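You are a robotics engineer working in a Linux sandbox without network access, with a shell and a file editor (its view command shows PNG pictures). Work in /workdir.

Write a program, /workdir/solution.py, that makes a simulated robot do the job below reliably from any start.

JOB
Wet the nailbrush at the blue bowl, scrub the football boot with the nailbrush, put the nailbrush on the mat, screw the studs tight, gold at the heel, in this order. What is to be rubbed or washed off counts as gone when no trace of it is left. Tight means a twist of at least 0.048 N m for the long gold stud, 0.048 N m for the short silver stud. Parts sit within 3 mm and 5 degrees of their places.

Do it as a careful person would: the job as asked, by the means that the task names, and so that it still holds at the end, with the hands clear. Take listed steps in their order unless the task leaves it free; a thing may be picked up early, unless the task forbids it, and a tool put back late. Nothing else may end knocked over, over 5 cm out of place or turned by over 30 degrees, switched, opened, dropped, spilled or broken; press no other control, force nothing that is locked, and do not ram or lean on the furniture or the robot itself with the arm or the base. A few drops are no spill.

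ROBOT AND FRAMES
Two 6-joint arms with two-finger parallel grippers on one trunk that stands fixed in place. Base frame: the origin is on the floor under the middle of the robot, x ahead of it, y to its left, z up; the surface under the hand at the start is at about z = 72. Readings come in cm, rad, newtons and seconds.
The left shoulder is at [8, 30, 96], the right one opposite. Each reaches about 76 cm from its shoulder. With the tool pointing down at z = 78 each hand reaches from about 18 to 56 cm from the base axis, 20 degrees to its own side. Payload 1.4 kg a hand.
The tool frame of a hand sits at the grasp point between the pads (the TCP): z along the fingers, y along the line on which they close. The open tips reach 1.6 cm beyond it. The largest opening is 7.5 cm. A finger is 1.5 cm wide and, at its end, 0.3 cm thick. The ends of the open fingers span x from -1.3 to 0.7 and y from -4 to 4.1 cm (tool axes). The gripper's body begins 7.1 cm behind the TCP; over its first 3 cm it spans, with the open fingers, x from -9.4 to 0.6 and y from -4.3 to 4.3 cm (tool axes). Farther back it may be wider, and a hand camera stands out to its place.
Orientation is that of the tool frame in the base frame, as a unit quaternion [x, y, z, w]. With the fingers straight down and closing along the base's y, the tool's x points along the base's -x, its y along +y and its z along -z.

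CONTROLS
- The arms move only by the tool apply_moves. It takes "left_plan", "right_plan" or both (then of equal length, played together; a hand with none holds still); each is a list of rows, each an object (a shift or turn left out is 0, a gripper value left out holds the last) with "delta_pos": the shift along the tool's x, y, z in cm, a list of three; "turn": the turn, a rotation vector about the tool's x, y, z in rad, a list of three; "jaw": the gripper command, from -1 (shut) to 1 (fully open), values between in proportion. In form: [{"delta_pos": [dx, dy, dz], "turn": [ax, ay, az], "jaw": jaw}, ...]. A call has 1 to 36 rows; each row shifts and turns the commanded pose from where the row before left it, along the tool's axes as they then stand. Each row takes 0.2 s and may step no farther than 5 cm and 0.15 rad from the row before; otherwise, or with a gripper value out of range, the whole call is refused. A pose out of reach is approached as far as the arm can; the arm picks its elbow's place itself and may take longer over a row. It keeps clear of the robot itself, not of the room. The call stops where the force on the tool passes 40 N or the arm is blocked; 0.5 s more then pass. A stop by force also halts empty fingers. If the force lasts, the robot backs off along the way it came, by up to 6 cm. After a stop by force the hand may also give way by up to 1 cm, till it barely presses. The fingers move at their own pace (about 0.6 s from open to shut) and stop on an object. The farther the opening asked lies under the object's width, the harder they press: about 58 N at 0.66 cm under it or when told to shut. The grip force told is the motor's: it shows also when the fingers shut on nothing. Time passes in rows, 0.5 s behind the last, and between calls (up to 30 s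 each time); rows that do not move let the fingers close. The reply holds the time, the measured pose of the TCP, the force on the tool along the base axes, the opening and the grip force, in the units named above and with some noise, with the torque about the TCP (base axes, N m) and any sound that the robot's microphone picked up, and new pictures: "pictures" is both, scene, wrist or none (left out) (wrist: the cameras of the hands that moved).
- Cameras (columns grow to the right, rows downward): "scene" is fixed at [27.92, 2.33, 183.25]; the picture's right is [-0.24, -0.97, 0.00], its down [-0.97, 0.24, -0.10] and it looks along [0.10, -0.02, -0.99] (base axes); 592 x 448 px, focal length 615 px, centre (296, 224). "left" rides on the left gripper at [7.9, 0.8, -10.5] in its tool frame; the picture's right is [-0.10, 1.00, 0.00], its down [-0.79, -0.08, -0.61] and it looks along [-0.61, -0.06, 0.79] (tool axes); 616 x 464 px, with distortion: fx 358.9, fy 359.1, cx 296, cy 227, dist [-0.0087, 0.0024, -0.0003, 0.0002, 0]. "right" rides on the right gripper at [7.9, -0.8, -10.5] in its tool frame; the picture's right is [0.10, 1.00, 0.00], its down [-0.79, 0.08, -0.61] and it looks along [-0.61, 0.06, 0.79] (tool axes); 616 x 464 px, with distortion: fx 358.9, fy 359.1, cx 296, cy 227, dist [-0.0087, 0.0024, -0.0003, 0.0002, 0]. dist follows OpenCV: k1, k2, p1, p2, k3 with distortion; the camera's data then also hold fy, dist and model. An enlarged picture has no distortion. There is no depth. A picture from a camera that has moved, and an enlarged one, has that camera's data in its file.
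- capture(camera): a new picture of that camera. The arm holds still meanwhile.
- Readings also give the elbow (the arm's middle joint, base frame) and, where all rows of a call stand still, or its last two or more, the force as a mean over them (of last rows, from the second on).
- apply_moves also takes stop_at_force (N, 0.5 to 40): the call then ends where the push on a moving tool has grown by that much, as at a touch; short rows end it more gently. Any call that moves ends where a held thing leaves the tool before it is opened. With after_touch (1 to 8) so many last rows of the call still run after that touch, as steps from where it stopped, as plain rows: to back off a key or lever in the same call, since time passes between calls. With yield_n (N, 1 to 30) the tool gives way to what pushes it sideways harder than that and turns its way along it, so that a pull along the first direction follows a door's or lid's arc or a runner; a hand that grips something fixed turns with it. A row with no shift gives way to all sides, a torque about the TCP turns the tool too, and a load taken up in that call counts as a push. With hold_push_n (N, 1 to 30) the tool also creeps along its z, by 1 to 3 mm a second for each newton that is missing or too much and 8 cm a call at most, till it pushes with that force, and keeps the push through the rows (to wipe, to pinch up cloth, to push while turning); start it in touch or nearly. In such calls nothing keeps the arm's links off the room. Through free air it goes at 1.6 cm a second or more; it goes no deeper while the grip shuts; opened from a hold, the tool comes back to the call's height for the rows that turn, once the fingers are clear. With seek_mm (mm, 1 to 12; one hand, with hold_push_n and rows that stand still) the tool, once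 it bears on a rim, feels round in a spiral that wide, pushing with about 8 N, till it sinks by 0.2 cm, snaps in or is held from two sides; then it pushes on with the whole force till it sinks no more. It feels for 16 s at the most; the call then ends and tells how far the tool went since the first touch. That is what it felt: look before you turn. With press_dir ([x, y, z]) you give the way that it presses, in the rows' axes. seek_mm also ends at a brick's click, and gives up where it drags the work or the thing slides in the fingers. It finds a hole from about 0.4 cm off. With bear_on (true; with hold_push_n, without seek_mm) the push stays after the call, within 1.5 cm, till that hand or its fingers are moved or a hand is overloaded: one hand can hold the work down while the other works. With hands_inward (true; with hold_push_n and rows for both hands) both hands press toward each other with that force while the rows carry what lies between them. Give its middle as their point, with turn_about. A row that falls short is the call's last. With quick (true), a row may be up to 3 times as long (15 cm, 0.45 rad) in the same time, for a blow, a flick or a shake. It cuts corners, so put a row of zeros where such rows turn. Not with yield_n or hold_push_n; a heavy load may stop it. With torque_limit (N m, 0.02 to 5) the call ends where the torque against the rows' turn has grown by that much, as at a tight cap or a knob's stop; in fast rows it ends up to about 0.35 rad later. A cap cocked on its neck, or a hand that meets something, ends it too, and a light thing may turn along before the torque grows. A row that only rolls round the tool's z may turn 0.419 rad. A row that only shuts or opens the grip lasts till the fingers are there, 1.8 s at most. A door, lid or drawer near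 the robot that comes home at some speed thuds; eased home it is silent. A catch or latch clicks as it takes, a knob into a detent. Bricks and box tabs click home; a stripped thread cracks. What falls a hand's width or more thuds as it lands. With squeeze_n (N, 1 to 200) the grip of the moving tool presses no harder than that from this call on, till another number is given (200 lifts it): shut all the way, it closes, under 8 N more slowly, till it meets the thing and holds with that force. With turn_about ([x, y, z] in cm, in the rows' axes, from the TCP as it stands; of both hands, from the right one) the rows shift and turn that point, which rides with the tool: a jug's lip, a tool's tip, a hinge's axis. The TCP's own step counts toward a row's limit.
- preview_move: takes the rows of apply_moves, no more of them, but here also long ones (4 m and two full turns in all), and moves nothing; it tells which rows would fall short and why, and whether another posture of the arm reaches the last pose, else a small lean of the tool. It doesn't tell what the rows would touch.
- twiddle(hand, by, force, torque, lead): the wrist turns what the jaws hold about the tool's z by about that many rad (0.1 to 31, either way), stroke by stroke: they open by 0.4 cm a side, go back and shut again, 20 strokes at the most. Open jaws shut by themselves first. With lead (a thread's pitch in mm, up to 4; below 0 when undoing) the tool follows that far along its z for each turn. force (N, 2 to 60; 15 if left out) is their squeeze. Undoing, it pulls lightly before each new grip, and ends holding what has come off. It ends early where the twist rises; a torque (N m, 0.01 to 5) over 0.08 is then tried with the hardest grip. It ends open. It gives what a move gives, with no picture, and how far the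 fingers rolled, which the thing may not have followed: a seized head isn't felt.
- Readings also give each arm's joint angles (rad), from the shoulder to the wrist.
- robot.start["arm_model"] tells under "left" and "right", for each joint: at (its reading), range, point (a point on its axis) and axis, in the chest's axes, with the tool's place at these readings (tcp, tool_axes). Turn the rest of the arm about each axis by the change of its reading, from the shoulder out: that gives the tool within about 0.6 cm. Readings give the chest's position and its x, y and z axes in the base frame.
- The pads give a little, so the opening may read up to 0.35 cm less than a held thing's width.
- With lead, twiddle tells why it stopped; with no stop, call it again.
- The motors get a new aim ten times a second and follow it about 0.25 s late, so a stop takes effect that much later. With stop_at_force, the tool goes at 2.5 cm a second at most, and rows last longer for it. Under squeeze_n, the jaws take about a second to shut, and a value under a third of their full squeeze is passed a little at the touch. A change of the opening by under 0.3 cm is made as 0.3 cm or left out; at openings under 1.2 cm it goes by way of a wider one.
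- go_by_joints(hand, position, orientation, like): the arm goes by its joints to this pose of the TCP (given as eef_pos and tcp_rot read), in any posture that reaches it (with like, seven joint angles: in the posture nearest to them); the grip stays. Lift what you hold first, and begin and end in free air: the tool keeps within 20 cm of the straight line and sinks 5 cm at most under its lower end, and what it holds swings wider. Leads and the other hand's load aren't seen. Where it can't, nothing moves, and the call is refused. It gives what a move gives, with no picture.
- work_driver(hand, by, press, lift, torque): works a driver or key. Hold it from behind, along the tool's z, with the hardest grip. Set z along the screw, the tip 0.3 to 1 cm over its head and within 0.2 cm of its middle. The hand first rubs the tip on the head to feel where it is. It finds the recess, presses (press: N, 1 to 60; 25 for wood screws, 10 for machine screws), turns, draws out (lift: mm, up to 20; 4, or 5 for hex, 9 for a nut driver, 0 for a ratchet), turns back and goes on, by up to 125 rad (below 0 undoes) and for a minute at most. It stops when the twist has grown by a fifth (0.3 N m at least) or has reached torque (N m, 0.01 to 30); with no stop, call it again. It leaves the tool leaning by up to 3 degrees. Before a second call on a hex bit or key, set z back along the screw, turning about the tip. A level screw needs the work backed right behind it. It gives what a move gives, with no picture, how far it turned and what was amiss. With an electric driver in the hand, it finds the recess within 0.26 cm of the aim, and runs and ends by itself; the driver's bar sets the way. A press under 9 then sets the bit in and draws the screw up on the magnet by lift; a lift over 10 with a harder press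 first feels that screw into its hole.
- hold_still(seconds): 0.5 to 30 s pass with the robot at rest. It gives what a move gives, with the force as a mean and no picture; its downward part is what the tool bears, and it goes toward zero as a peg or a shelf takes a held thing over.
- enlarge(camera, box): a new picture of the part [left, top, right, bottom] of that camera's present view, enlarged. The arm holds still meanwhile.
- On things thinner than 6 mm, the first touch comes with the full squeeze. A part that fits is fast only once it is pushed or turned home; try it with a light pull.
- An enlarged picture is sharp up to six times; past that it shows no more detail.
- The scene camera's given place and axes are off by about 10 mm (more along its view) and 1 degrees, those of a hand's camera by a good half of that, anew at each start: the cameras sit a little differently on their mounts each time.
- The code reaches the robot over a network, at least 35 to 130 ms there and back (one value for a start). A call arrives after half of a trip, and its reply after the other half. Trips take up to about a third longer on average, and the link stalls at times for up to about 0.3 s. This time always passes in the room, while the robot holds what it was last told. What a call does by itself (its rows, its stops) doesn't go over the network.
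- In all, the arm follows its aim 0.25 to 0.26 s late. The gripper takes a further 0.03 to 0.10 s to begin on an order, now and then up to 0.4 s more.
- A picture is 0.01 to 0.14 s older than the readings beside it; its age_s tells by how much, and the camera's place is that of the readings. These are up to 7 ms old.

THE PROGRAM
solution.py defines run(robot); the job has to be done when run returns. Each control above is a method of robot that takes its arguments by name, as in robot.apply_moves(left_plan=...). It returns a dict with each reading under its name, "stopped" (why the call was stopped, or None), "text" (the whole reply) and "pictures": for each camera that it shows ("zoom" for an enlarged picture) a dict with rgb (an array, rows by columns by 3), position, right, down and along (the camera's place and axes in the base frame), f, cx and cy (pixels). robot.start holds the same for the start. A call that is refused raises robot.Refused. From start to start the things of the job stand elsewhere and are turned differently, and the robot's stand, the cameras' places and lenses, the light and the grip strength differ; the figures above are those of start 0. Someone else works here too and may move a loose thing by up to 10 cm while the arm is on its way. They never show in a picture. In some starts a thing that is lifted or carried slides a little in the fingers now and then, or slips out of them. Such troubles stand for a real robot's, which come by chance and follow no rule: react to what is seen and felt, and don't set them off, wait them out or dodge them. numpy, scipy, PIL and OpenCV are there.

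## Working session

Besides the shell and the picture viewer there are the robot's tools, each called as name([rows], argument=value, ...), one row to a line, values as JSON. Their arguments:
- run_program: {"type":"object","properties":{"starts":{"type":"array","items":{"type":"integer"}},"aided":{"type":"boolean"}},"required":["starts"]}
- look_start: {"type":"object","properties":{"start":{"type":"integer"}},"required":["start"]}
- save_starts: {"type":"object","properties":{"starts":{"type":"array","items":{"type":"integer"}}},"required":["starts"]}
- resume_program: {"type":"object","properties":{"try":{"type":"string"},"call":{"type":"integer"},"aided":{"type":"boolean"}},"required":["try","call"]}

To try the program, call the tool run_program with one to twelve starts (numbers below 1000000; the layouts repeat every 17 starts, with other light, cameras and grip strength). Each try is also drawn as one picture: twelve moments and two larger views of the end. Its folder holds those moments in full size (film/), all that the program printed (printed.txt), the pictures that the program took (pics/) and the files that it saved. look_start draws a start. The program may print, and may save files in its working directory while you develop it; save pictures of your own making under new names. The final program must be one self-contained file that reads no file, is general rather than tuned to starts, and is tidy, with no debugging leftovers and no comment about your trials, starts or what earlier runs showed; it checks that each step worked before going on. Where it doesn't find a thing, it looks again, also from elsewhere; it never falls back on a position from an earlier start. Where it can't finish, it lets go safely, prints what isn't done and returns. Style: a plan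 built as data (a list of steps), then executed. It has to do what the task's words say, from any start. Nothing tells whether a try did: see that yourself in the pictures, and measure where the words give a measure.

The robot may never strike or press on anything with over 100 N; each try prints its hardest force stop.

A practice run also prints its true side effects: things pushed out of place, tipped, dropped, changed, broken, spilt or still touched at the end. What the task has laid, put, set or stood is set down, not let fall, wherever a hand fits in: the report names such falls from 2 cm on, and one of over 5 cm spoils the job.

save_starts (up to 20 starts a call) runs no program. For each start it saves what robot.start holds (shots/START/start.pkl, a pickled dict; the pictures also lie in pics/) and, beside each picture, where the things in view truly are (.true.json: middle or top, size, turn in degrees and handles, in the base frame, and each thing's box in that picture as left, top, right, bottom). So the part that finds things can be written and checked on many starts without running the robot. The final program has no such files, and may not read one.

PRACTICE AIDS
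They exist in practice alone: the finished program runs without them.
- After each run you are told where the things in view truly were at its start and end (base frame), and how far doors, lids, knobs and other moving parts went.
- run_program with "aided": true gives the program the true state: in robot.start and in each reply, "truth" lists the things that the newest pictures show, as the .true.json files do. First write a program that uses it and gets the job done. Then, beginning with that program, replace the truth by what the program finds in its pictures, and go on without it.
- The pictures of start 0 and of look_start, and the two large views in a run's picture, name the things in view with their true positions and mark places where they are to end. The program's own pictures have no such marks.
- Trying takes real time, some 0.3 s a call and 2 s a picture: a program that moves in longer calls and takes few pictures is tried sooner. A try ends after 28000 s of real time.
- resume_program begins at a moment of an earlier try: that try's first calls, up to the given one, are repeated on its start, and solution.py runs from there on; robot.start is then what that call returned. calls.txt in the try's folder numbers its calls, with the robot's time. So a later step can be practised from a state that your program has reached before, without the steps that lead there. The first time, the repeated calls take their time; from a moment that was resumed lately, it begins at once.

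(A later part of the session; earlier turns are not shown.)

```bash
cd /workdir/src; cat p1_core.py p2_arm.py
```

```text
import copy
import heapq
import itertools

import cv2
import numpy as np
from scipy import ndimage
from scipy.linalg import block_diag
from scipy.optimize import least_squares
from scipy.spatial.transform import Rotation

UP = np.array([0.0, 0.0, 1.0])
DEG = np.pi / 180


class Trouble(Exception):
    """A step could not be done."""


class Stopped(Trouble):
    """The robot ended a move early."""


# ---------------------------------------------------------------- geometry

def unit(v):
    v = np.asarray(v, float)
    return v / np.linalg.norm(v, axis=-1, keepdims=True)


def wrap(angle, period=2 * np.pi):
    return (angle + period / 2) % period - period / 2


def spin(axis, angle):
    """Rotation matrices about one unit axis, for one angle or an array of them."""
    x, y, z = axis
    k = np.array([[0, -z, y], [z, 0, -x], [-y, x, 0]], float)
    a = np.asarray(angle, float)[..., None, None]
    return np.eye(3) + np.sin(a) * k + (1 - np.cos(a)) * (k @ k)


def from_vector(v):
    return Rotation.from_rotvec(v).as_matrix()


def to_vector(R):
    return Rotation.from_matrix(R).as_rotvec()


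def attitude(yaw, lean):
    """Tool axes with a level closing line; lean > 0 points the fingers toward yaw, camera underneath."""
    return spin(UP, yaw) @ spin((0, -1, 0), lean) @ np.diag([-1.0, 1.0, -1.0])


def heading(v):
    return np.arctan2(v[..., 1], v[..., 0])


def level(yaw):
    yaw = np.asarray(yaw, float)
    return np.stack([np.cos(yaw), np.sin(yaw), 0 * yaw], -1)


def between(a, b, step=4.0, turn=0.13, about=(0, 0, 0)):
    """Poses after a up to b; the tool point `about` goes in a straight line."""
    (p0, R0), (p1, R1) = a, b
    s0, s1 = p0 + R0 @ about, p1 + R1 @ about
    v = to_vector(R0.T @ R1)
    n = max(1, int(np.ceil(max(np.linalg.norm(s1 - s0) / step, np.linalg.norm(v) / turn))))
    t = np.arange(1, n + 1)[:, None] / n
    R = R0 @ from_vector(t * v)
    return list(zip(s0 + t * (s1 - s0) - R @ about, R))


def stack(poses):
    return np.array([p for p, _ in poses]), np.array([R for _, R in poses])


def hidden(points, eye, solid):
    """Which points a convex solid (plane normals, offsets) hides from the eye."""
    normals, offsets = solid
    outside, rate = points @ normals.T - offsets, (eye - points) @ normals.T
    t = -outside / np.where(abs(rate) < 1e-9, 1e-9, rate)
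    return np.where(rate < 0, t, 0).max(1).clip(0) < np.where(rate >= 0, t, 1).min(1).clip(None, 1)


def block(pose, low, high):
    """A box as a convex solid."""
    normals = np.vstack([pose[1].T, -pose[1].T])
    return normals, normals @ pose[0] + np.r_[high, -np.asarray(low)]


# ---------------------------------------------------------------- cameras

class View:
    """A picture with the pose and lens of its camera, and the solids that hide parts of it."""

    def __init__(self, picture, pose=None, solids=()):
        self.rgb, self.solids = picture["rgb"], list(solids)
        self.focal = np.array([picture["f"], picture.get("fy", picture["f"])])
        self.centre = np.array([picture["cx"], picture["cy"]])
        self.dist = np.array(picture.get("dist", np.zeros(5)), float)
        u, _, vt = np.linalg.svd(np.array([picture[k] for k in ("right", "down", "along")], float).T)
        self.p, self.R = pose or (np.array(picture["position"], float), u @ vt)
        self.size = np.array(self.rgb.shape[1::-1])

    def _bend(self, xy):
        r2 = np.minimum((xy ** 2).sum(-1, keepdims=True), 2.0)
        return 1 + self.dist[0] * r2 + self.dist[1] * r2 ** 2

    def pixels(self, points):
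        d = (np.asarray(points, float) - self.p) @ self.R
        xy = d[..., :2] / np.maximum(d[..., 2:], 0.1)
        return xy * self._bend(xy) * self.focal + self.centre

    def slopes(self, pixels):
        xy = (np.asarray(pixels, float) - self.centre) / self.focal
        return xy / self._bend(xy)

    def rays(self, pixels):
        xy = self.slopes(pixels)
        return unit(np.concatenate([xy, np.ones_like(xy[..., :1])], -1)) @ self.R.T

    def on_plane(self, pixels, z):
        d = self.rays(pixels)
        return self.p + d * (z - self.p[2]) / np.minimum(d[..., 2:], -1e-3)

    def inside(self, pixels, border=0):
        return ((pixels >= border) & (pixels <= self.size - 1 - border)).all(-1)

    def shows(self, points, solids=()):
        keep = self.inside(self.pixels(points), 3) & ((points - self.p) @ self.R[:, 2] > 1)
        for solid in (*self.solids, *solids):
            keep[keep] = ~hidden(points[keep], self.p, solid)
        return keep

    def colours(self, points, grain):
        """Colours at a sheet of points that lie `grain` cm apart."""
        blur = np.clip(0.4 * grain * self.focal[0] / np.linalg.norm(points.mean((0, 1)) - self.p), 0.5, 2.5)
        at = self.pixels(points).astype(np.float32)
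        return cv2.remap(cv2.GaussianBlur(self.rgb.astype(np.float32), (0, 0), blur), at[..., 0], at[..., 1],
                         cv2.INTER_LINEAR, borderMode=cv2.BORDER_REPLICATE)

    def scale(self, point):
        """Pixels per cm at a point."""
        return self.focal[0] / ((point - self.p) @ self.R[:, 2])


# ---------------------------------------------------------------- arm kinematics

class Chain:
    """Nominal kinematics: a swivel, three parallel joints and a two-axis wrist."""

    def __init__(self, model, chest):
        self.index = [i for i, (lo, hi) in enumerate(model["range"]) if hi > lo]
        self.home = np.array(model["at"])[self.index]
        self.range = np.array(model["range"])[self.index]
        self.points = np.array(model["point"])[self.index] + chest
        self.axes = unit(np.array(model["axis"])[self.index])
        self.tcp = np.array(model["tcp"]) + chest
        u, _, vt = np.linalg.svd(np.array(model["tool_axes"]).T)
        self.tool = u @ vt
        P, A = self.points, self.axes
        self.wrist = P[4] + A[4] * ((P[5] - P[4]) @ A[4])
        self.out = np.cross(A[1], UP)

    def forward(self, q):
        """TCP, tool axes, joint points and joint axes; q may hold many postures."""
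        q = np.asarray(q, float)
        R, t = np.eye(3), np.zeros(3)
        points, axes = [], []
        for i, (point, axis) in enumerate(zip(self.points, self.axes)):
            place = R @ point + t
            R = R @ spin(axis, q[..., i] - self.home[i])
            t = place - R @ point
            points.append(place + 0 * t)
            axes.append(R @ axis)
        return R @ self.tcp + t, R @ self.tool, np.stack(points, -2), np.stack(axes, -2)

    def jacobian(self, q, about=(0, 0, 0)):
        p, R, points, axes = self.forward(q)
        return np.vstack([np.cross(axes, p + R @ about - points).T, axes.T])

    def inverse(self, p, R):
        """Joint angles with the elbow up; NaN where the pose is out of reach."""
        P, A = self.points, self.axes

        def flat(v):
            return v @ self.out + 1j * v[..., 2]

        def swept(axis, a, b):
            return np.arctan2(np.cross(a, b) @ axis, (a * b).sum(-1) - (a @ axis) * (b @ axis))

        wrist = p + R @ (self.tool.T @ (self.wrist - self.tcp))
        swivel = swept(A[0], self.wrist - P[0], wrist - P[0])
        back = spin(A[0], -swivel)
        rest = back @ R @ self.tool.T
        roll_axis = rest @ A[5]
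        side = np.cross(A[4], A[5]) @ A[1]
        yaw = (np.arcsin(np.clip(roll_axis @ A[1], -1, 1)) - np.arcsin(A[5] @ A[1])) * np.sign(side)
        yawed = spin(A[4], yaw)
        pitch = swept(A[1], yawed @ A[5], roll_axis)
        pitched = spin(A[1], pitch)
        roll = swept(A[5], A[4], np.swapaxes(pitched @ yawed, -1, -2) @ rest @ A[4])
        wrist = (back @ (wrist - P[0])[..., None])[..., 0] + P[0]
        span = flat(wrist - pitched @ (self.wrist - P[3]) - P[1])
        upper, fore = flat(P[2] - P[1]), flat(P[3] - P[2])
        cosine = (abs(span) ** 2 - abs(upper) ** 2 - abs(fore) ** 2) / (2 * abs(upper) * abs(fore))
        fold = np.where(abs(cosine) < 1, np.arccos(np.clip(cosine, -1, 1)), np.nan)
        elbow = fold + np.angle(fore / upper)
        shoulder = np.angle((upper + fore * np.exp(-1j * elbow)) * np.conj(span))
        return self.home + np.stack([swivel, shoulder, elbow, wrap(pitch - shoulder - elbow), yaw, roll], -1)

    def margin(self, q):
        """How far (rad) a posture is from the joints' ends and from the stretched elbow."""
        P = self.points
        straight = self.home[2] - np.arccos(unit(P[2] - P[1]) @ unit(P[3] - P[2]))
        room = np.minimum(q - self.range[:, 0], self.range[:, 1] - q) - [0, 0, 0, 0, 0.15, 0]
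        return np.nan_to_num(np.minimum(room.min(-1), (q[..., 2] - straight - 0.3) / 4), nan=-1.0)

    def shoulder_load(self, q):
        """Rough gravity torque (N m) at the shoulder."""
        _, _, P, A = self.forward(q)
        lever = ((P - P[..., 1:2, :]) * np.cross(A[..., 1:2, :], UP)).sum(-1)
        return 0.098 * (1.1 * lever[..., 2] + 0.5 * lever[..., 3] + 1.4 * lever[..., 5])


# ---------------------------------------------------------------- one soft arm with its camera

TIP = np.array([0.55, 0.0, 1.5])          # fingertip corner that the hand camera sees, tool frame
TIP_HALF = 0.13                           # from the pad to the middle of that corner
FULL_OPENING = 7.5
BACKLASH = np.array([0.17, 0.06, 0.04, 0.04, 0.1, 0.08]) * DEG
STICKING = np.array([2.2, 3.0, 3.0, 3.0, 2.5, 2.5]) * 1e-3
GIVE = 1 / np.array([80, 80, 80, 15, 10, 10])      # rad per N m
# Unknowns of the calibration: joint zeros, foot shift, camera shift, camera turn, sag, backlash.
SPREAD = np.r_[[0.04] * 6, [2.0] * 3, [0.8] * 3, [0.012] * 3, 0.0005, [0.0008] * 6]


def hand_solids(pose, opening):
    """The palm and the fingers as convex solids, for what they hide from a camera."""
    solids = [block(pose, (-9.6, -6, -12), (0.8, 6, -5.0))]
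    for side in (-1, 1):
        normals = np.array([[0, -side, 0], [0, side, 0.42], [0, 0, 1], [1, 0, 0.03], [-1, 0, 0.7], [0, 0, -1]])
        offsets = np.array([0.03 - opening / 2, opening / 2 + 1.1, 1.68, 0.72, 2.1, 5.1])
        normals = normals @ pose[1].T
        solids.append((normals, offsets + normals @ pose[0]))
    return solids


class Arm:
    """Moves the true fingertips through true poses, in spite of friction and wrong joint zeros."""

    def __init__(self, robot, side):
        self.robot, self.side = robot, side
        start = robot.start
        self.chain = Chain(start["arm_model"][side], np.array(start["chest position"]))
        self.base = self.chain.points[0]
        self.error = np.zeros(len(SPREAD))
        self.friction = np.array([[5.0, 2.4, 18.0, 13.0, 11.0, 11.0], [5.0, 2.2, 14.0, 13.0, 11.0, 11.0]]) * 1e-3
        self.sense = np.zeros(6)
        self.sightings = []
        self.tips = self.held = None
        self.jaw, self.astray = 1.0, False
        self.q = self.chain.home
        self._read(start)
        self.aim = self.q.copy()
        view = View(start["pictures"][side])
        p, R = self.chain.forward(self.q)[:2]
        self.mount = R.T @ (view.p - p), R.T @ view.R
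        self.lens = view
        self.brightest = np.zeros(view.rgb.shape[:2], np.uint8)

    # -- model

    def _read(self, reply):
        self.reply = reply
        q = np.array(reply[self.side + "_joint angles"])[self.chain.index]
        J = self.chain.jacobian(q)[:3]
        miss = np.array(reply[self.side + "_eef_pos"]) - self.chain.forward(q)[0]
        q = q + J.T @ np.linalg.solve(J @ J.T + 500 * np.eye(3), miss)
        self.moved, self.q = q - self.q, q
        self.opening = reply[self.side + "_opening"]
        self.force = np.array(reply.get(self.side + "_mean force", reply[self.side + "_contact_force"]))
        return reply

    def _bias(self, q, sense, error):
        bias = error[:6] - (BACKLASH + error[16:]) * sense + 0 * q
        bias[..., 1] += error[15] * (self.chain.shoulder_load(q) - 8)
        return bias

    def pose_at(self, q, sense=0.0, error=None):
        error = self.error if error is None else error
        p, R = self.chain.forward(q + self._bias(q, sense, error))[:2]
        return p + error[6:9], R

    def pose(self):
        return self.pose_at(self.q, self.sense)

    def joints(self, p, R):
        """Motor angles that put the true tool at a pose (backlash aside)."""
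        q = self.chain.inverse(p - self.error[6:9], R)
        return q - self._bias(q, 0.0, self.error)

    def camera(self, pose=None, error=None):
        """Pose of the hand camera for a pose of the tool; in the tool's own frame without one."""
        error = self.error if error is None else error
        p, R = pose or (np.zeros(3), np.eye(3))
        return p + R @ (self.mount[0] + error[9:12]), R @ self.mount[1] @ from_vector(error[12:15])

    def calibrate(self):
        """Fit the arm's and the camera's errors to all landmarks seen so far and to the fingertips."""
        seen = self.sightings[-24:] + self.sightings[:-24][:12]
        q, sense = np.array([s[0] for s in seen]), np.array([s[1] for s in seen])

        def slopes(points, p, R):
            d = (points - p) @ R
            return (d[:, :2] / d[:, 2:]).ravel()

        whiten = []
        for (_, _, points, _, noise), p, R in zip(seen, *self.camera(self.pose_at(q, sense))):
            here = slopes(points, p, R)
            play = [slopes(points, p + d, R) - here for d in 0.035 * np.eye(3)]
            play += [slopes(points, p, from_vector(d) @ R) - here for d in 0.0015 * np.eye(3)]
            spread = np.array(play).T @ np.array(play) + noise ** 2 * np.eye(len(here))
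            whiten.append(np.linalg.inv(np.linalg.cholesky(spread)))
        tips = TIP + np.outer([-1, 1], [0, FULL_OPENING / 2 + TIP_HALF, 0])

        def misfit(x):
            error = x * SPREAD
            cameras = zip(*self.camera(self.pose_at(q, sense, error), error))
            parts = [w @ (slopes(s[2], *c) - s[3].ravel()) for w, s, c in zip(whiten, seen, cameras)]
            if self.tips is not None:
                parts.append((slopes(tips, *self.camera(None, error)) - self.tips.ravel()) / 0.0005)
            return np.concatenate(parts + [x])

        fit = least_squares(misfit, self.error / SPREAD, loss="soft_l1", f_scale=2.5, max_nfev=15)
        self.error = fit.x * SPREAD
        return float(np.sqrt(np.mean(fit.fun ** 2)))

    # -- pictures

    def view(self, picture):
        return View(picture, self.camera(self.pose()), hand_solids(self.pose(), self.opening))

    def solids(self):
        """Boxes round the hand and the links, for what they hide from the scene camera."""
        pose, joints = self.pose(), self.chain.forward(self.q)[2]
        solids = [block(pose, (-9.6, -6, -19), (1, 6, 1.7)), block(pose, (0, -2.5, -14), (10, 2.5, -9))]
        for a, b in zip(joints[1:4], joints[2:5]):
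            R = Rotation.align_vectors([unit(b - a)], [UP])[0].as_matrix()
            solids.append(block((a, R), (-5, -5, -4), (5, 5, np.linalg.norm(b - a) + 4)))
        return solids

    def in_view(self, points):
        """Which points of the tool frame the hand camera shows, with room to spare."""
        self.lens.p, self.lens.R = self.camera()
        rows, columns = np.mgrid[:self.lens.size[1]:8, :self.lens.size[0]:8]
        far = self.lens.p + 30 * self.lens.rays(np.stack([columns.ravel(), rows.ravel()], -1))
        solids = hand_solids((np.zeros(3), np.eye(3)), self.opening) + ([self.held.solid()] if self.held else [])
        free = ndimage.binary_erosion(self.lens.shows(far, solids).reshape(rows.shape), iterations=2)
        at = np.clip(np.round(self.lens.pixels(points) / 8).astype(int), 0, np.array(free.shape[::-1]) - 1)
        return free[at[..., 1], at[..., 0]]

    def look(self):
        view = self.view(self.robot.capture(camera=self.side)["pictures"][self.side])
        if self.opening > FULL_OPENING - 0.1:
            self.brightest = np.maximum(self.brightest, view.rgb.max(2))
        if self.held:
            view.solids.append(self.load().solid())
        return view

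    def load(self):
        return self.held.carried(self.pose())

    def zoom(self, point, width):
        """An enlarged picture about `width` cm wide around a point."""
        self.lens.p, self.lens.R = self.camera(self.pose())
        size = self.lens.size
        half = size / 2 * np.clip(width * self.lens.scale(point) / size[0], 1 / 6, 1.0)
        middle = np.clip(self.lens.pixels(point), half, size - half)
        box = [float(v) for v in np.r_[middle - half, middle + half]]
        return self.view(self.robot.enlarge(camera=self.side, box=box)["pictures"]["zoom"])

    # -- motion

    def _drag(self, q, sense):
        """How far the aim has to lead each joint to keep it moving."""
        drag = np.where(sense < 0, self.friction[0], self.friction[1]) * sense
        drag[..., 1] *= np.maximum(self.chain.shoulder_load(q), 3.0)
        return drag

    def _rows(self, aims, jaws):
        rows, last = [], self.chain.forward(self.aim)[:2]
        for pose, jaw in zip(zip(*self.chain.forward(np.array(aims))[:2]), jaws):
            for p, R in between(last, pose, 4.9, 0.148):
                rows.append({"delta_pos": (last[1].T @ (p - last[0])).tolist(),
                             "turn": to_vector(last[1].T @ R).tolist(), "jaw": float(jaw)})
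                last = p, R
        return rows

    def send(self, aims, jaws=None, **options):
        """Play motor aims, one to a row."""
        jaws = [self.jaw] * len(aims) if jaws is None else jaws
        rows = self._rows(aims, jaws)
        for first in range(0, len(rows), 36):
            reply = self._read(self.robot.apply_moves(**{self.side + "_plan": rows[first:first + 36]}, **options))
            if reply["stopped"]:
                self.aim, self.jaw, self.astray = self.q.copy(), jaws[-1], True
                raise Stopped(reply["stopped"])
        self.aim, self.jaw = np.array(aims[-1]), jaws[-1]
        ahead = (self.aim - self.q) / (0.6 * self._drag(self.q, np.ones(6)))
        self.sense = np.where(abs(self.moved) > 0.001, np.clip(ahead, -1, 1), self.sense)

    def aims(self, path):
        """Motor aims that lead the joints through a row of postures."""
        if not (self.chain.margin(path) > -0.02).all():
            raise Trouble(f"the {self.side} arm cannot reach there")
        lash = BACKLASH + self.error[16:]
        sense, last, aims = self.sense, self.q - lash * self.sense, []
        for q in path:
            sense = np.clip(sense + (q - last) / 0.002, -1, 1)
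            aims.append(q + lash * sense + self._drag(q, sense))
            last = q
        return list(np.clip(aims, self.chain.range[:, 0] + 0.003, self.chain.range[:, 1] - 0.003))

    def follow(self, poses, rest=1, jaws=None, **options):
        aims = self.aims(self.joints(*stack(poses)))
        self.send(aims + aims[-1:] * rest, jaws and list(jaws) + jaws[-1:] * rest, **options)

    def push(self, poses, forces, about):
        """Go through poses while the tool point `about` pushes with a force (N) at each."""
        path = self.joints(*stack(poses))
        give = [GIVE * (force @ self.chain.jacobian(q, about)[:3]) / 100 for q, force in zip(path, forces)]
        self.send(list(np.clip(np.add(self.aims(path), give), *(self.chain.range + [0.003, -0.003]).T)))

    def line(self, pose, step=4.0, turn=0.13, about=(0, 0, 0), **options):
        self.follow(between(self.pose(), pose, step, turn, about), **options)

    def set_opening(self, width, rest=2, **options):
        self.jaw = float(np.clip(2 * width / FULL_OPENING - 1, -1, 1))
        self.send([self.aim] * rest, **options)

    def rise(self, height, step=1.2):
        """Go up, or where the arm cannot, as nearly up as it can."""
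        p, R = self.pose()
        inward = unit((self.base - p) * [1, 1, 0])
        for way in (UP, UP + 0.5 * inward, UP - 0.5 * inward, UP - R[:, 2], UP + inward, UP - inward, 0.5 * UP):
            poses = between((p, R), (p + height * way, R), step)
            if (self.chain.margin(self.joints(*stack(poses))) > -0.02).all():
                return self.follow(poses)

    def resync(self):
        """Make the robot's aim and the one kept here the same again; in free air only."""
        self.aim = np.clip(self.q, self.chain.range[:, 0] + 0.01, self.chain.range[:, 1] - 0.01)
        p, R = self.chain.forward(self.aim)[:2]
        like = np.zeros(7)
        like[self.chain.index] = self.aim
        self._read(self.robot.go_by_joints(hand=self.side, position=p.tolist(), like=like.tolist(),
                                           orientation=Rotation.from_matrix(R).as_quat().tolist()))
        self.astray = False

    def back_off(self):
        """Get free after a stop: a little up, then in step with the robot again."""
        self.rise(3)
        self.resync()

    def nudge(self, miss, about, weight):
        """A small correction by as few joints as will do, since each of them sticks and slips."""
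        A, b = weight @ self.chain.jacobian(self.q, about), weight @ miss
        best = (b @ b * 0.8, np.zeros(6))
        doubt = STICKING + 0.5 * BACKLASH
        for used in itertools.product((False, True), repeat=6):
            used, step = np.array(used), np.zeros(6)
            if used.any():
                B = A[:, used]
                step[used] = np.linalg.solve(B.T @ B + 2 * np.eye(used.sum()), B.T @ b)
                cost = ((A @ step - b) ** 2).sum() + 0.3 * ((B * doubt[used]) ** 2).sum()
                best = min(best, (cost, step), key=lambda c: c[0])
        step = best[1]
        if not step.any():
            return False
        sense = np.where(step != 0, np.sign(step), self.sense)
        lead = self._drag(self.q, sense)
        stuck = (sense * (self.aim - self.q) > 0.6 * abs(lead)) & (abs(self.moved) < 0.0007)
        lead = np.where(stuck, sense * np.maximum(abs(lead), abs(self.aim - self.q)), lead)
        step = step + (BACKLASH + self.error[16:]) * (sense - self.sense)
        self.send([self.q + np.where(step != 0, step + lead, 0.2 * lead)] * 2)
        return True

    def relax(self, rest=1, **options):
        """Take the lead off the joints, so that they do not creep on."""
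        self.send([self.q + 0.2 * self._drag(self.q, self.sense)] * rest, **options)

    def settle(self, pose, about=(0, 0, 0), within=(0.1, 0.1, 0.1), axes=np.eye(3), tries=6):
        """Bring the tool point `about` to its place in a pose, within tolerances along the given axes."""
        weight = np.zeros((6, 6))
        weight[:3, :3], weight[3:, 3:] = (axes * (0.1 / np.array(within))).T, np.diag([2.5, 2.5, 2.0])
        for attempt in range(tries + 1):
            p, R = self.pose()
            miss = np.r_[pose[0] - p + (pose[1] - R) @ about, to_vector(pose[1] @ R.T)]
            if abs(weight @ miss).max() < 0.1:
                return True
            if attempt == tries or not self.nudge(miss, about, weight):
                return False
```

```bash
cd /workdir/src; cat p3_boot.py p5_space.py p6_things.py
```

```text
# ---------------------------------------------------------------- the boot on its board

# Sizes of the workpiece, from the middle of the sole; y runs toward the heel.
SOCKETS = np.array([[2.01, 9.57, 0], [-2.07, 9.57, 0], [3.32, -2.88, 0],
                    [-2.94, -2.88, 0], [2.50, -8.55, 0], [-2.97, -8.55, 0]])
RACK, BOARD, TABLE = -12.6, -13.5, -14.4
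RACK_HOLES = np.array([[-12.5, y, RACK] for y in np.arange(-12.5, 13, 5)])


def dark_spots(view, scale):
    """Middles of small black holes in a light surface that shows `scale` pixels to the cm."""
    shrink = min(1.0, 22 / scale)
    value = cv2.GaussianBlur(view.rgb.astype(np.float32), (0, 0), 0.6 / shrink).max(2)
    value = cv2.resize(value, None, fx=shrink, fy=shrink, interpolation=cv2.INTER_LINEAR)
    light = cv2.morphologyEx(value, cv2.MORPH_CLOSE, cv2.getStructuringElement(cv2.MORPH_ELLIPSE, (25, 25)))
    _, labels, stats, _ = cv2.connectedComponentsWithStats(((value < 0.45 * light) & (light > 110)).astype(np.uint8))
    spots = []
    for i, (x, y, w, h, area) in enumerate(stats):
        if not (4 <= area <= 400 and view.inside(np.array([[x, y], [x + w, y + h]]), 5).all()):
            continue
        box = np.s_[y - 4:y + h + 4, x - 4:x + w + 4]
        blob = (labels[box] == i).astype(np.uint8)
        near, far = cv2.dilate(blob, np.ones((5, 5))), cv2.dilate(blob, np.ones((7, 7)))
        rim = value[box][far > near]
        if rim.min() > 90 and rim.std() < 0.13 * rim.mean():
            weight = np.clip((0.9 - value[box] / np.median(rim)) / 0.5, 0, 1) * near
            spots.append(np.array(ndimage.center_of_mass(weight)[::-1]) + (x - 4, y - 4))
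    return (np.array(spots).reshape(-1, 2) + 0.5) / shrink - 0.5


def camera_fit(view, points, slopes):
    """Camera pose that fits landmarks best, and the largest miss in pixels."""
    def miss(x):
        d = (points - view.p - x[:3]) @ (from_vector(x[3:]) @ view.R)
        return np.r_[(d[:, :2] / d[:, 2:] - slopes).ravel() * view.focal[0], x[:3] * 0.03, x[3:]]

    fit = least_squares(miss, np.zeros(6), method="lm")
    return (view.p + fit.x[:3], from_vector(fit.x[3:]) @ view.R), abs(fit.fun[:-6]).max()


def match_pattern(pattern, found, fits):
    """Lay a flat pattern on found points; `fits(factor, shift)` says which layings are allowed."""
    model, spots = pattern @ [1, 1j], found @ [1, 1j]
    best = (np.inf, None)
    for (i, j), (a, b) in itertools.product(itertools.combinations(range(len(model)), 2),
                                            itertools.permutations(range(len(spots)), 2)):
        factor = (spots[a] - spots[b]) / (model[i] - model[j])
        laid = spots[a] + factor * (model - model[i])
        if fits(factor, (laid - model).mean()):
            gaps = abs(laid[:, None] - spots)
            cost = np.minimum(gaps.min(1), 0.9).sum()
            if cost < best[0]:
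                best = cost, np.where(gaps.min(1) < 0.9, gaps.argmin(1), -1)
    return best[1]


def finger_tips(arm):
    """Both open fingertips in the hand camera; the fingers are what stayed dark in every picture."""
    fine = cv2.resize(arm.brightest.astype(np.float32), None, fx=4, fy=4, interpolation=cv2.INTER_CUBIC)
    arm.lens.p, arm.lens.R = arm.camera()
    middle = 4 * arm.lens.pixels(TIP)[0]
    tips = []
    for side in (-1, 1):
        u, v = (4 * arm.lens.pixels(TIP + [0, side * FULL_OPENING / 2, 0])).astype(int)
        part = fine[v - 160:v + 280]
        labels = cv2.connectedComponents((part < (np.percentile(part[:, u - 200:u + 200], 70) + 50) / 2).astype(np.uint8))[1]
        root = labels[-1, u - 200:u + 200]
        if not root.any():
            return None
        rows, columns = np.nonzero(labels == np.bincount(root[root > 0]).argmax())
        height = np.where(side * (columns - middle) > 0, rows + side * 0.25 * columns, np.inf)
        top = height < height.min() + 12
        if not (150 < top.sum() < 520 and rows[top].min() > 0):
            return None
        tips.append((np.array([columns[top].mean(), rows[top].mean() + v - 160]) + 0.5) / 4 - 0.5)
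    return arm.lens.slopes(np.array(tips))


class Boot:
    """The boot, sole up, with the board and the stud rack that it is mounted with."""

    def __init__(self, middle, yaw):
        self.stand(middle, yaw)
        self.free = [True] * len(SOCKETS)

    def stand(self, middle, yaw):
        self.p, self.R, self.yaw = np.array(middle, float), spin(UP, yaw), yaw
        self.sockets = self.world(SOCKETS)
        self.holes = self.world(RACK_HOLES)

    def world(self, points):
        return self.p + np.asarray(points, float) @ self.R.T

    def local(self, points):
        return (points - self.p) @ self.R

    def sight(self, arm, view):
        """Note the sockets and rack holes in a wrist picture as landmarks for the arm's calibration."""
        spots = dark_spots(view, view.scale(self.p))
        if len(spots) < 4:
            return False
        slopes, sockets = view.slopes(spots), self.sockets[self.free]
        marks = np.vstack([sockets, self.holes])
        guess, fine = copy.copy(view), view.focal[0] / arm.lens.focal[0]
        if len(arm.sightings) < 3:
            size = np.linalg.norm(self.p - view.p)
            near = np.argsort(np.linalg.norm(spots - view.pixels(self.p), axis=1))[:16]
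            pairs = match_pattern(view.slopes(view.pixels(sockets)) * size, slopes[near] * size,
                                  lambda factor, shift: abs(factor - 1) < 0.22 and abs(shift) < 7)
            if pairs is None or (pairs >= 0).sum() < 5:
                return False
            (guess.p, guess.R), miss = camera_fit(view, sockets[pairs >= 0], slopes[near][pairs[pairs >= 0]])
            if miss > 1.0 * fine:
                return False
        gaps = np.linalg.norm(guess.pixels(marks)[:, None] - spots, axis=2)
        used = np.nonzero(gaps.min(1) < 13 * fine)[0]
        while len(used) >= 4:
            seen = slopes[gaps.argmin(1)[used]]
            (guess.p, guess.R), miss = camera_fit(view, marks[used], seen)
            if miss < 0.7 * fine:
                arm.sightings.append((arm.q, arm.sense, marks[used], seen, 0.15 / arm.lens.focal[0]))
                return True
            used = np.delete(used, np.linalg.norm(guess.slopes(guess.pixels(marks[used])) - seen, axis=1).argmax())
        return False


# ---------------------------------------------------------------- keeping clear of things

TRUNK = (-10, -41, 79), (14, 41, 86)      # the robot's own top plate
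STUD_AREA = (-24, -21, TABLE), (0, 23, BOARD + 2.5)       # in front of the boot
TABLE_AREA = (-23, -42, -99), (15, 22, 99)                # what is carried should stay above this
FINGER_Z = np.array([-5.1, -3.4, -2.3, -1.2, -0.3, 0.4, 1.0, 1.45])
FINGER_BACK = np.array([-8.6, -5.6, -4.1, -2.7, -2.0, -1.55, -1.1, -0.8])
FINGER_FRONT = np.linspace(0.7, 0.4, 8)
FINGER_THICK = np.array([3.2, 2.3, 1.6, 1.0, 0.75, 0.55, 0.35, 0.2])


def hand_spheres(opening, camera_y):
    """Spheres (x, y, z, radius) that cover a hand in its tool frame, padded more the farther from the tips."""
    spheres = [(x, side * (opening / 2 + 0.08 + y), z, 0.12)
               for z, back, front, thick in zip(FINGER_Z, FINGER_BACK, FINGER_FRONT, FINGER_THICK)
               for x in np.linspace(back, front, 3 if z > -1 else 5) for y in (0, thick) for side in (-1, 1)]
    spheres += [(x, y, z, 0.8) for x in np.linspace(-8.6, -0.2, 4) for y in np.linspace(-3.5, 3.5, 4) for z in (-6.5, -9.3)]
    spheres += [(x, camera_y, -11.5, 0.7) for x in (0.5, 2.5, 4.5, 6.5)]
    spheres += [(8.7, camera_y, -11.5, 1.3), (-4.35, 0, -11, 3.1), (-4.35, 0, -14, 3.1)]
    spheres = np.array(spheres)
    spheres[:, 3] += np.minimum(0.45, 0.045 * np.linalg.norm(spheres[:, :3] - [0, 0, 1.5], axis=1))
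    return spheres


def box_distance(points, low, high):
    d = np.maximum(np.asarray(low) - points, points - np.asarray(high))
    return np.linalg.norm(np.maximum(d, 0), axis=-1) + np.minimum(d.max(-1), 0)


class Scene:
    """What is known about the things on the table."""

    def __init__(self):
        self.boot = self.bowl = self.brush = self.mat = None
        self.studs = []

    @property
    def table(self):
        return self.boot.p[2] + TABLE if self.boot else TABLE_HEIGHT

    def ground(self, points):
        """Height of what lies under points: the sole (if they are above it), the rack, the board or the table."""
        x, y, z = np.moveaxis(self.boot.local(points), -1, 0)
        return self.boot.p[2] + np.select([(sole_distance(x, y) < 0) & (z > -2), (abs(x + 12.5) < 1.25) & (abs(y) < 14),
                                           (abs(x + 5) < 13) & (abs(y) < 22)], [0, RACK, BOARD], TABLE)

    def distance(self, points, skip=()):
        if self.boot is None:
            return np.minimum(points[..., 2] - TABLE_HEIGHT - 16, 62 - points[..., 0])
        local = self.boot.local(points)
        gaps = [local[..., 2] - TABLE, box_distance(local, (-18, -22, TABLE), (8, 22, BOARD)),
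                box_distance(local, (-13.75, -14, TABLE), (-11.25, 14, RACK)),
                box_distance(local, (20, -99, TABLE), (99, 99, 14)),
                box_distance(np.stack([sole_distance(local[..., 0], local[..., 1]), local[..., 2]], -1), (-99, -99), (0, 0)),
                box_distance(local, (-4, -11, TABLE), (4, 11, BOARD - 0.3)) - 1.5]
        if not self.studs:
            gaps.append(box_distance(local, *STUD_AREA))
        for stud in self.studs:
            if stud not in skip:
                x, y, z = np.moveaxis((points - stud.p) @ stud.R, -1, 0)
                height = CONES[stud.kind][2]
                gaps.append(box_distance(np.stack([np.hypot(x, y) - np.interp(z, [0.8, height], [1.0, 0.6]), z], -1),
                                         (-9, -0.2), (0, height)))
        if self.bowl and self.bowl not in skip:
            x, y, z = np.moveaxis(points - self.bowl.p, -1, 0)
            gaps.append(box_distance(np.stack([np.hypot(x, y), z], -1), (6.25, -9), (6.95, 0)))
        if self.brush and self.brush not in skip:
            gaps.append(box_distance((points - self.brush.p) @ self.brush.R, -BRUSH * [0.5, 0.5, 1], BRUSH * [0.5, 0.5, 0]))
        return np.min(gaps, 0)

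    def clearance(self, arm, q, opening=None, load=None, skip=()):
        """Smallest gap between the things and an arm with a load (a body in the tool frame), per posture."""
        spheres = hand_spheres(arm.opening if opening is None else opening, arm.mount[0][1])
        spheres = np.vstack([spheres, load.spheres()]) if load else spheres
        p, R, joints, _ = arm.chain.forward(np.nan_to_num(q) + arm.error[:6])
        hand = p[:, None] + spheres[:, :3] @ np.swapaxes(R, 1, 2)
        links = np.stack([joints[:, 4], joints[:, 3], (2 * joints[:, 3] + joints[:, 2]) / 3], 1)
        points, radii = np.concatenate([hand, links], 1), np.r_[spheres[:, 3], 5.5, 5.0, 4.0]
        gaps = self.distance(points + arm.error[6:9], skip) - radii
        points, radii = points[:, radii > 0.7], radii[radii > 0.7]
        upper = joints[:, 2:3] - joints[:, 1:2]
        part = np.clip(((points - joints[:, 1:2]) * upper).sum(-1, keepdims=True) / (upper ** 2).sum(-1, keepdims=True), -0.3, 0.7)
        own = np.minimum(box_distance(points, *TRUNK) - np.maximum(radii + 1.0, 5.4),
                         np.linalg.norm(points - joints[:, 1:2] - part * upper, axis=-1) - 6.5 - radii)
        return np.minimum(gaps.min(1), own.min(1))

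    def overhang(self, arm, q):
        """How far beyond the table a loaded hand is."""
        return box_distance(self.boot.local(arm.pose_at(q)[0]), *TABLE_AREA).clip(0) if arm.held else np.zeros(len(q))

    def room(self, arm, poses, opening=None, skip=()):
        """Ease of poses: the gap (cm) to the things, or 20 times the joints' margin (rad) if that is less."""
        q = arm.joints(*stack(poses))
        room = 20 * (arm.chain.margin(q) - 0.02)
        if (room > 0).any():
            room[room > 0] = np.minimum(room[room > 0], self.clearance(arm, q[room > 0], opening, skip=skip))
        return room

    def route(self, arm, goal, skip=()):
        """Postures from where an arm is to a goal posture, keeping clear of everything."""
        ends = np.array([arm.q, goal])
        places = arm.pose_at(ends)[0]
        tight = np.minimum(self.clearance(arm, ends, load=arm.held, skip=skip), 1.5) - 0.25

        def steps(a, b, fine=1.0):
            (p0, p1), (R0, R1) = arm.pose_at(np.array([a, b]))
            size = max(np.linalg.norm(p1 - p0) / 3.5, np.linalg.norm(to_vector(R0.T @ R1)) / 0.125, abs(b - a).max() / 0.14)
            n = max(1, int(np.ceil(size * fine)))
            return a + (b - a) * np.arange(1, n + 1)[:, None] / n

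        def free(path):
            away = np.linalg.norm(arm.pose_at(path)[0][:, None] - places, axis=2)
            needed = np.minimum((tight + 0.2 * away).min(1), 2.0)
            return self.clearance(arm, path, load=arm.held, skip=skip) > needed

        nodes = list(ends)
        for q in (*ends, ends.mean(0)):
            p, R = arm.pose_at(q)
            inward = unit((arm.base - p) * [1, 1, 0])
            for shift in (4 * UP, 9 * UP, 17 * UP, -5 * R[:, 2], -12 * R[:, 2], 10 * UP + 6 * inward, 20 * UP + 8 * inward):
                nodes.append(arm.joints(p + shift, R))
            for radius, height in ((36, 98), (48, 98), (42, 110)):
                nodes.append(arm.joints((arm.base * [1, 1, 0]) - radius * inward + height * UP, attitude(heading(-inward), 0.6)))
        nodes = np.array(nodes)
        usable = (arm.chain.margin(nodes) > 0.03) & free(np.nan_to_num(nodes))
        nodes = nodes[usable | (np.arange(len(nodes)) < 2)]
        cost = np.linalg.norm((nodes[:, None] - nodes) * [2, 2, 1.5, 1, 1, 0.7], axis=2) + 0.1
        cost[:, 2:] += 0.2 * self.overhang(arm, nodes[2:])
        queue, done = [(0.0, 0.0, (0,))], set()
        while queue:
            _, spent, chain = heapq.heappop(queue)
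            last = chain[-1]
            if last in done or (len(chain) > 1 and not free(steps(nodes[chain[-2]], nodes[last], 2.5)).all()):
                continue
            if last == 1:
                return np.vstack([steps(nodes[i], nodes[j]) for i, j in zip(chain, chain[1:])])
            done.add(last)
            for i in set(range(len(nodes))) - done:
                heapq.heappush(queue, (spent + cost[last, i] + cost[i, 1] * (i != 1), spent + cost[last, i], chain + (i,)))
        raise Trouble(f"there is no free way for the {arm.side} arm")

    def travel(self, arm, pose, skip=()):
        """Take an arm through free air to a pose."""
        goal = arm.joints(*pose)
        if not arm.chain.margin(goal) > -0.02:
            raise Trouble(f"the {arm.side} arm cannot reach there")
        for _ in range(2):
            aims = arm.aims(self.route(arm, goal, skip))
            arm.send(aims + aims[-1:] * 2)
            if np.linalg.norm(arm.pose()[0] - pose[0]) < 1.5:
                return
            arm.resync()
        raise Trouble(f"the {arm.side} arm did not get there")

    def lookouts(self, arm, points, distances, steep=0.5):
        """Postures in free air for looking down at points; the camera's places; which points each one shows."""
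        target = points.mean(0)
        grid = np.array(list(itertools.product(np.arange(-1.2, 1.21, 0.2), np.arange(-0.3, 1.0, 0.15), distances,
                                               (-0.5, 0, 0.5) if arm.held else (0,), np.arange(-0.45, 0.2, 0.12), [1])))
        R = attitude(heading(target - arm.base) + grid[:, 0], grid[:, 1])
        place, axes = arm.camera()
        ray = (R @ axes @ unit(grid[:, 3:])[..., None])[..., 0]
        eyes = target - grid[:, 2:3] * ray
        q = arm.joints(eyes - R @ place, R)
        good = arm.chain.margin(q) > 0.06
        good[good] = (self.clearance(arm, q[good], load=arm.held) > 3.5) & (self.overhang(arm, q[good]) == 0)
        if not good.any():
            raise Trouble(f"the {arm.side} hand has no place to look from")
        good &= -ray[:, 2] > min(steep, -ray[good, 2].min() - 0.25)
        return q[good], eyes[good], arm.in_view((points - eyes[good, None]) @ R[good] + place)


# ---------------------------------------------------------------- finding the boot, the bowl, the brush and the mat

BRUSH = np.array([10.5, 3.8, 3.7])
BACK, ROUNDING = 1.8, 0.35                # of the brush's red back
BOWL_RIM, BOWL_HEIGHT = (6.35, 6.85), 5.0
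MAT, MAT_HEIGHT = np.array([17.0, 10.0]), 0.3
TABLE_HEIGHT = 72.0                       # as the robot's description gives it


class Brush(Body):
    """p is the middle of the back's top face, x runs along it, the bristles point down z."""

    CENTRE = np.array([0, 0, -BACK / 2])

    @property
    def foot(self):
        return self.p - BRUSH[2] * self.axis

    def solid(self):
        return block((self.p, self.R), -BRUSH * [0.5, 0.5, 1], BRUSH * [0.5, 0.5, 0])

    def spheres(self):
        centres = np.array(list(itertools.product(np.linspace(-4.4, 4.4, 5), (-1.1, 1.1), (-0.9, -2.8))))
        return np.c_[self.p + centres @ self.R.T, np.full(len(centres), 0.9)]

    def edges(self, eye):
        """The outline of the back, a box with rounded edges."""
        eye = (eye - self.middle) @ self.R
        inner, parts = np.r_[BRUSH[:2], BACK] / 2 - ROUNDING, []
        for k, along in enumerate(np.eye(3)):
            count = int(4 * inner[k]) + 4
            for corner in set(itertools.product(*[(0,) if i == k else (-1, 1) for i in range(3)])):
                ray = (eye - corner * inner) * (1 - along)
                sine = min(0.9, ROUNDING / np.linalg.norm(ray))
                for side in (-1, 1):
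                    normal = side * np.sqrt(1 - sine ** 2) * np.cross(along, unit(ray)) + sine * unit(ray)
                    if (normal * corner >= 0).all():
                        parts.append((corner * inner + ROUNDING * normal + np.linspace(-1, 1, count)[:, None] * inner * along,
                                      np.tile(along, (count, 1)), np.full(count, 2 * inner[k] / count)))
        points, along, length = (np.concatenate(x) for x in zip(*parts))
        length = length * np.linalg.norm(np.cross(along, unit(eye - points)), axis=1)
        return self.middle + points @ self.R.T, along @ self.R.T, length


def sole_distance(x, y):
    """Distance from the outline of the sole, below zero inside."""
    along = np.clip(y, -10.1, 9.6)
    return np.hypot(x, y - along) - np.interp(along, [-10.1, -6.5, -3, 3, 9.6], [3.7, 5.2, 4.95, 4.1, 3.9])


def rectangle(size):
    return lambda x, y: np.maximum(abs(x) - size[0] / 2, abs(y) - size[1] / 2)


def colour_classes(rgb):
    red, green, blue = np.moveaxis(rgb + 6, -1, 0)
    value, least = rgb.max(-1), rgb.min(-1)
    bright = np.percentile(value, 90)
    classes = {"red": (red > 1.5 * green) & (blue > 0.68 * green) & (red > 1.45 * blue),
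               "blue": (blue > 1.2 * red) & (blue > 1.05 * green),
               "green": (green > 1.13 * red) & (green > blue),
               "white": (least > 0.72 * value) & (value > 0.62 * bright),
               "dark": (least > 0.6 * value) & (value < 0.5 * bright)}
    classes["dark or red"] = classes["dark"] | classes["red"]
    classes["water"] = classes["blue"] | classes["white"]
    return {**classes, **{"not " + name: ~found for name, found in classes.items()}}


# A thing's height over the table, its outline, its symmetry, and the colours at distances from that outline.
LOOKS = {
    "boot": (-TABLE, sole_distance, 360, [("white", -2, -0.3), ("not white", 0.7, 2.5), ("green", 2, 12, 0.15)]),
    "bowl": (BOWL_HEIGHT, lambda x, y: np.hypot(x, y) - 6.6, 1,
             [("water", -9, -0.6), ("blue", -2.2, -0.6, 0.5), ("white", -0.25, 0.25, 0.7), ("not water", 0.8, 2.5)]),
    "brush": (BRUSH[2] - 0.4, rectangle(BRUSH), 180, [("red", -9, -0.2), ("not red", 0.7, 2.5)]),
    "mat": (MAT_HEIGHT, rectangle(MAT), 180, [("dark or red", -9, -0.2), ("not dark", 0.3, 2.0)]),
}


def spot(view, name, floor, middle, half, grain=0.4):
    """Score, place and yaw of the best match for a thing's look, within `half` cm of a place on a floor."""
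    height, outline, symmetry, bands = LOOKS[name]

    def sheet(reach):
        steps = np.arange(-int(reach / grain), int(reach / grain) + 1) * grain
        return np.stack(np.meshgrid(steps, steps, [0], indexing="ij"), -1)[:, :, 0]

    points = sheet(half + 10) + [middle[0], middle[1], floor + height]
    known = cv2.erode(view.shows(points.reshape(-1, 3)).reshape(points.shape[:2]).astype(np.float32), np.ones((3, 3)))
    classes = colour_classes(view.colours(points, grain))
    window, best = sheet(14 + max(band[2] for band in bands) if name == "boot" else 12), (0.0, None, 0.0)
    for yaw in np.arange(-symmetry // 2, symmetry // 2, 6) * DEG:
        distance = outline(*np.moveaxis(window @ spin(UP, yaw), -1, 0)[:2])
        score = (abs(points - middle)[..., :2].max(-1) <= half).astype(float)
        for colour, near, far, *enough in bands:
            band = ((distance > near) & (distance < far)).astype(np.float32)
            seen, right = (cv2.filter2D(layer, -1, band / band.sum(), borderType=cv2.BORDER_CONSTANT)
                           for layer in (known, known * classes[colour]))
            score *= np.clip(right / (0.85 * seen + 0.15) / (enough or [1])[0], 0, 1)
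        if score.max() > best[0]:
            best = score.max(), points[np.unravel_index(score.argmax(), score.shape)], yaw
    return best
```

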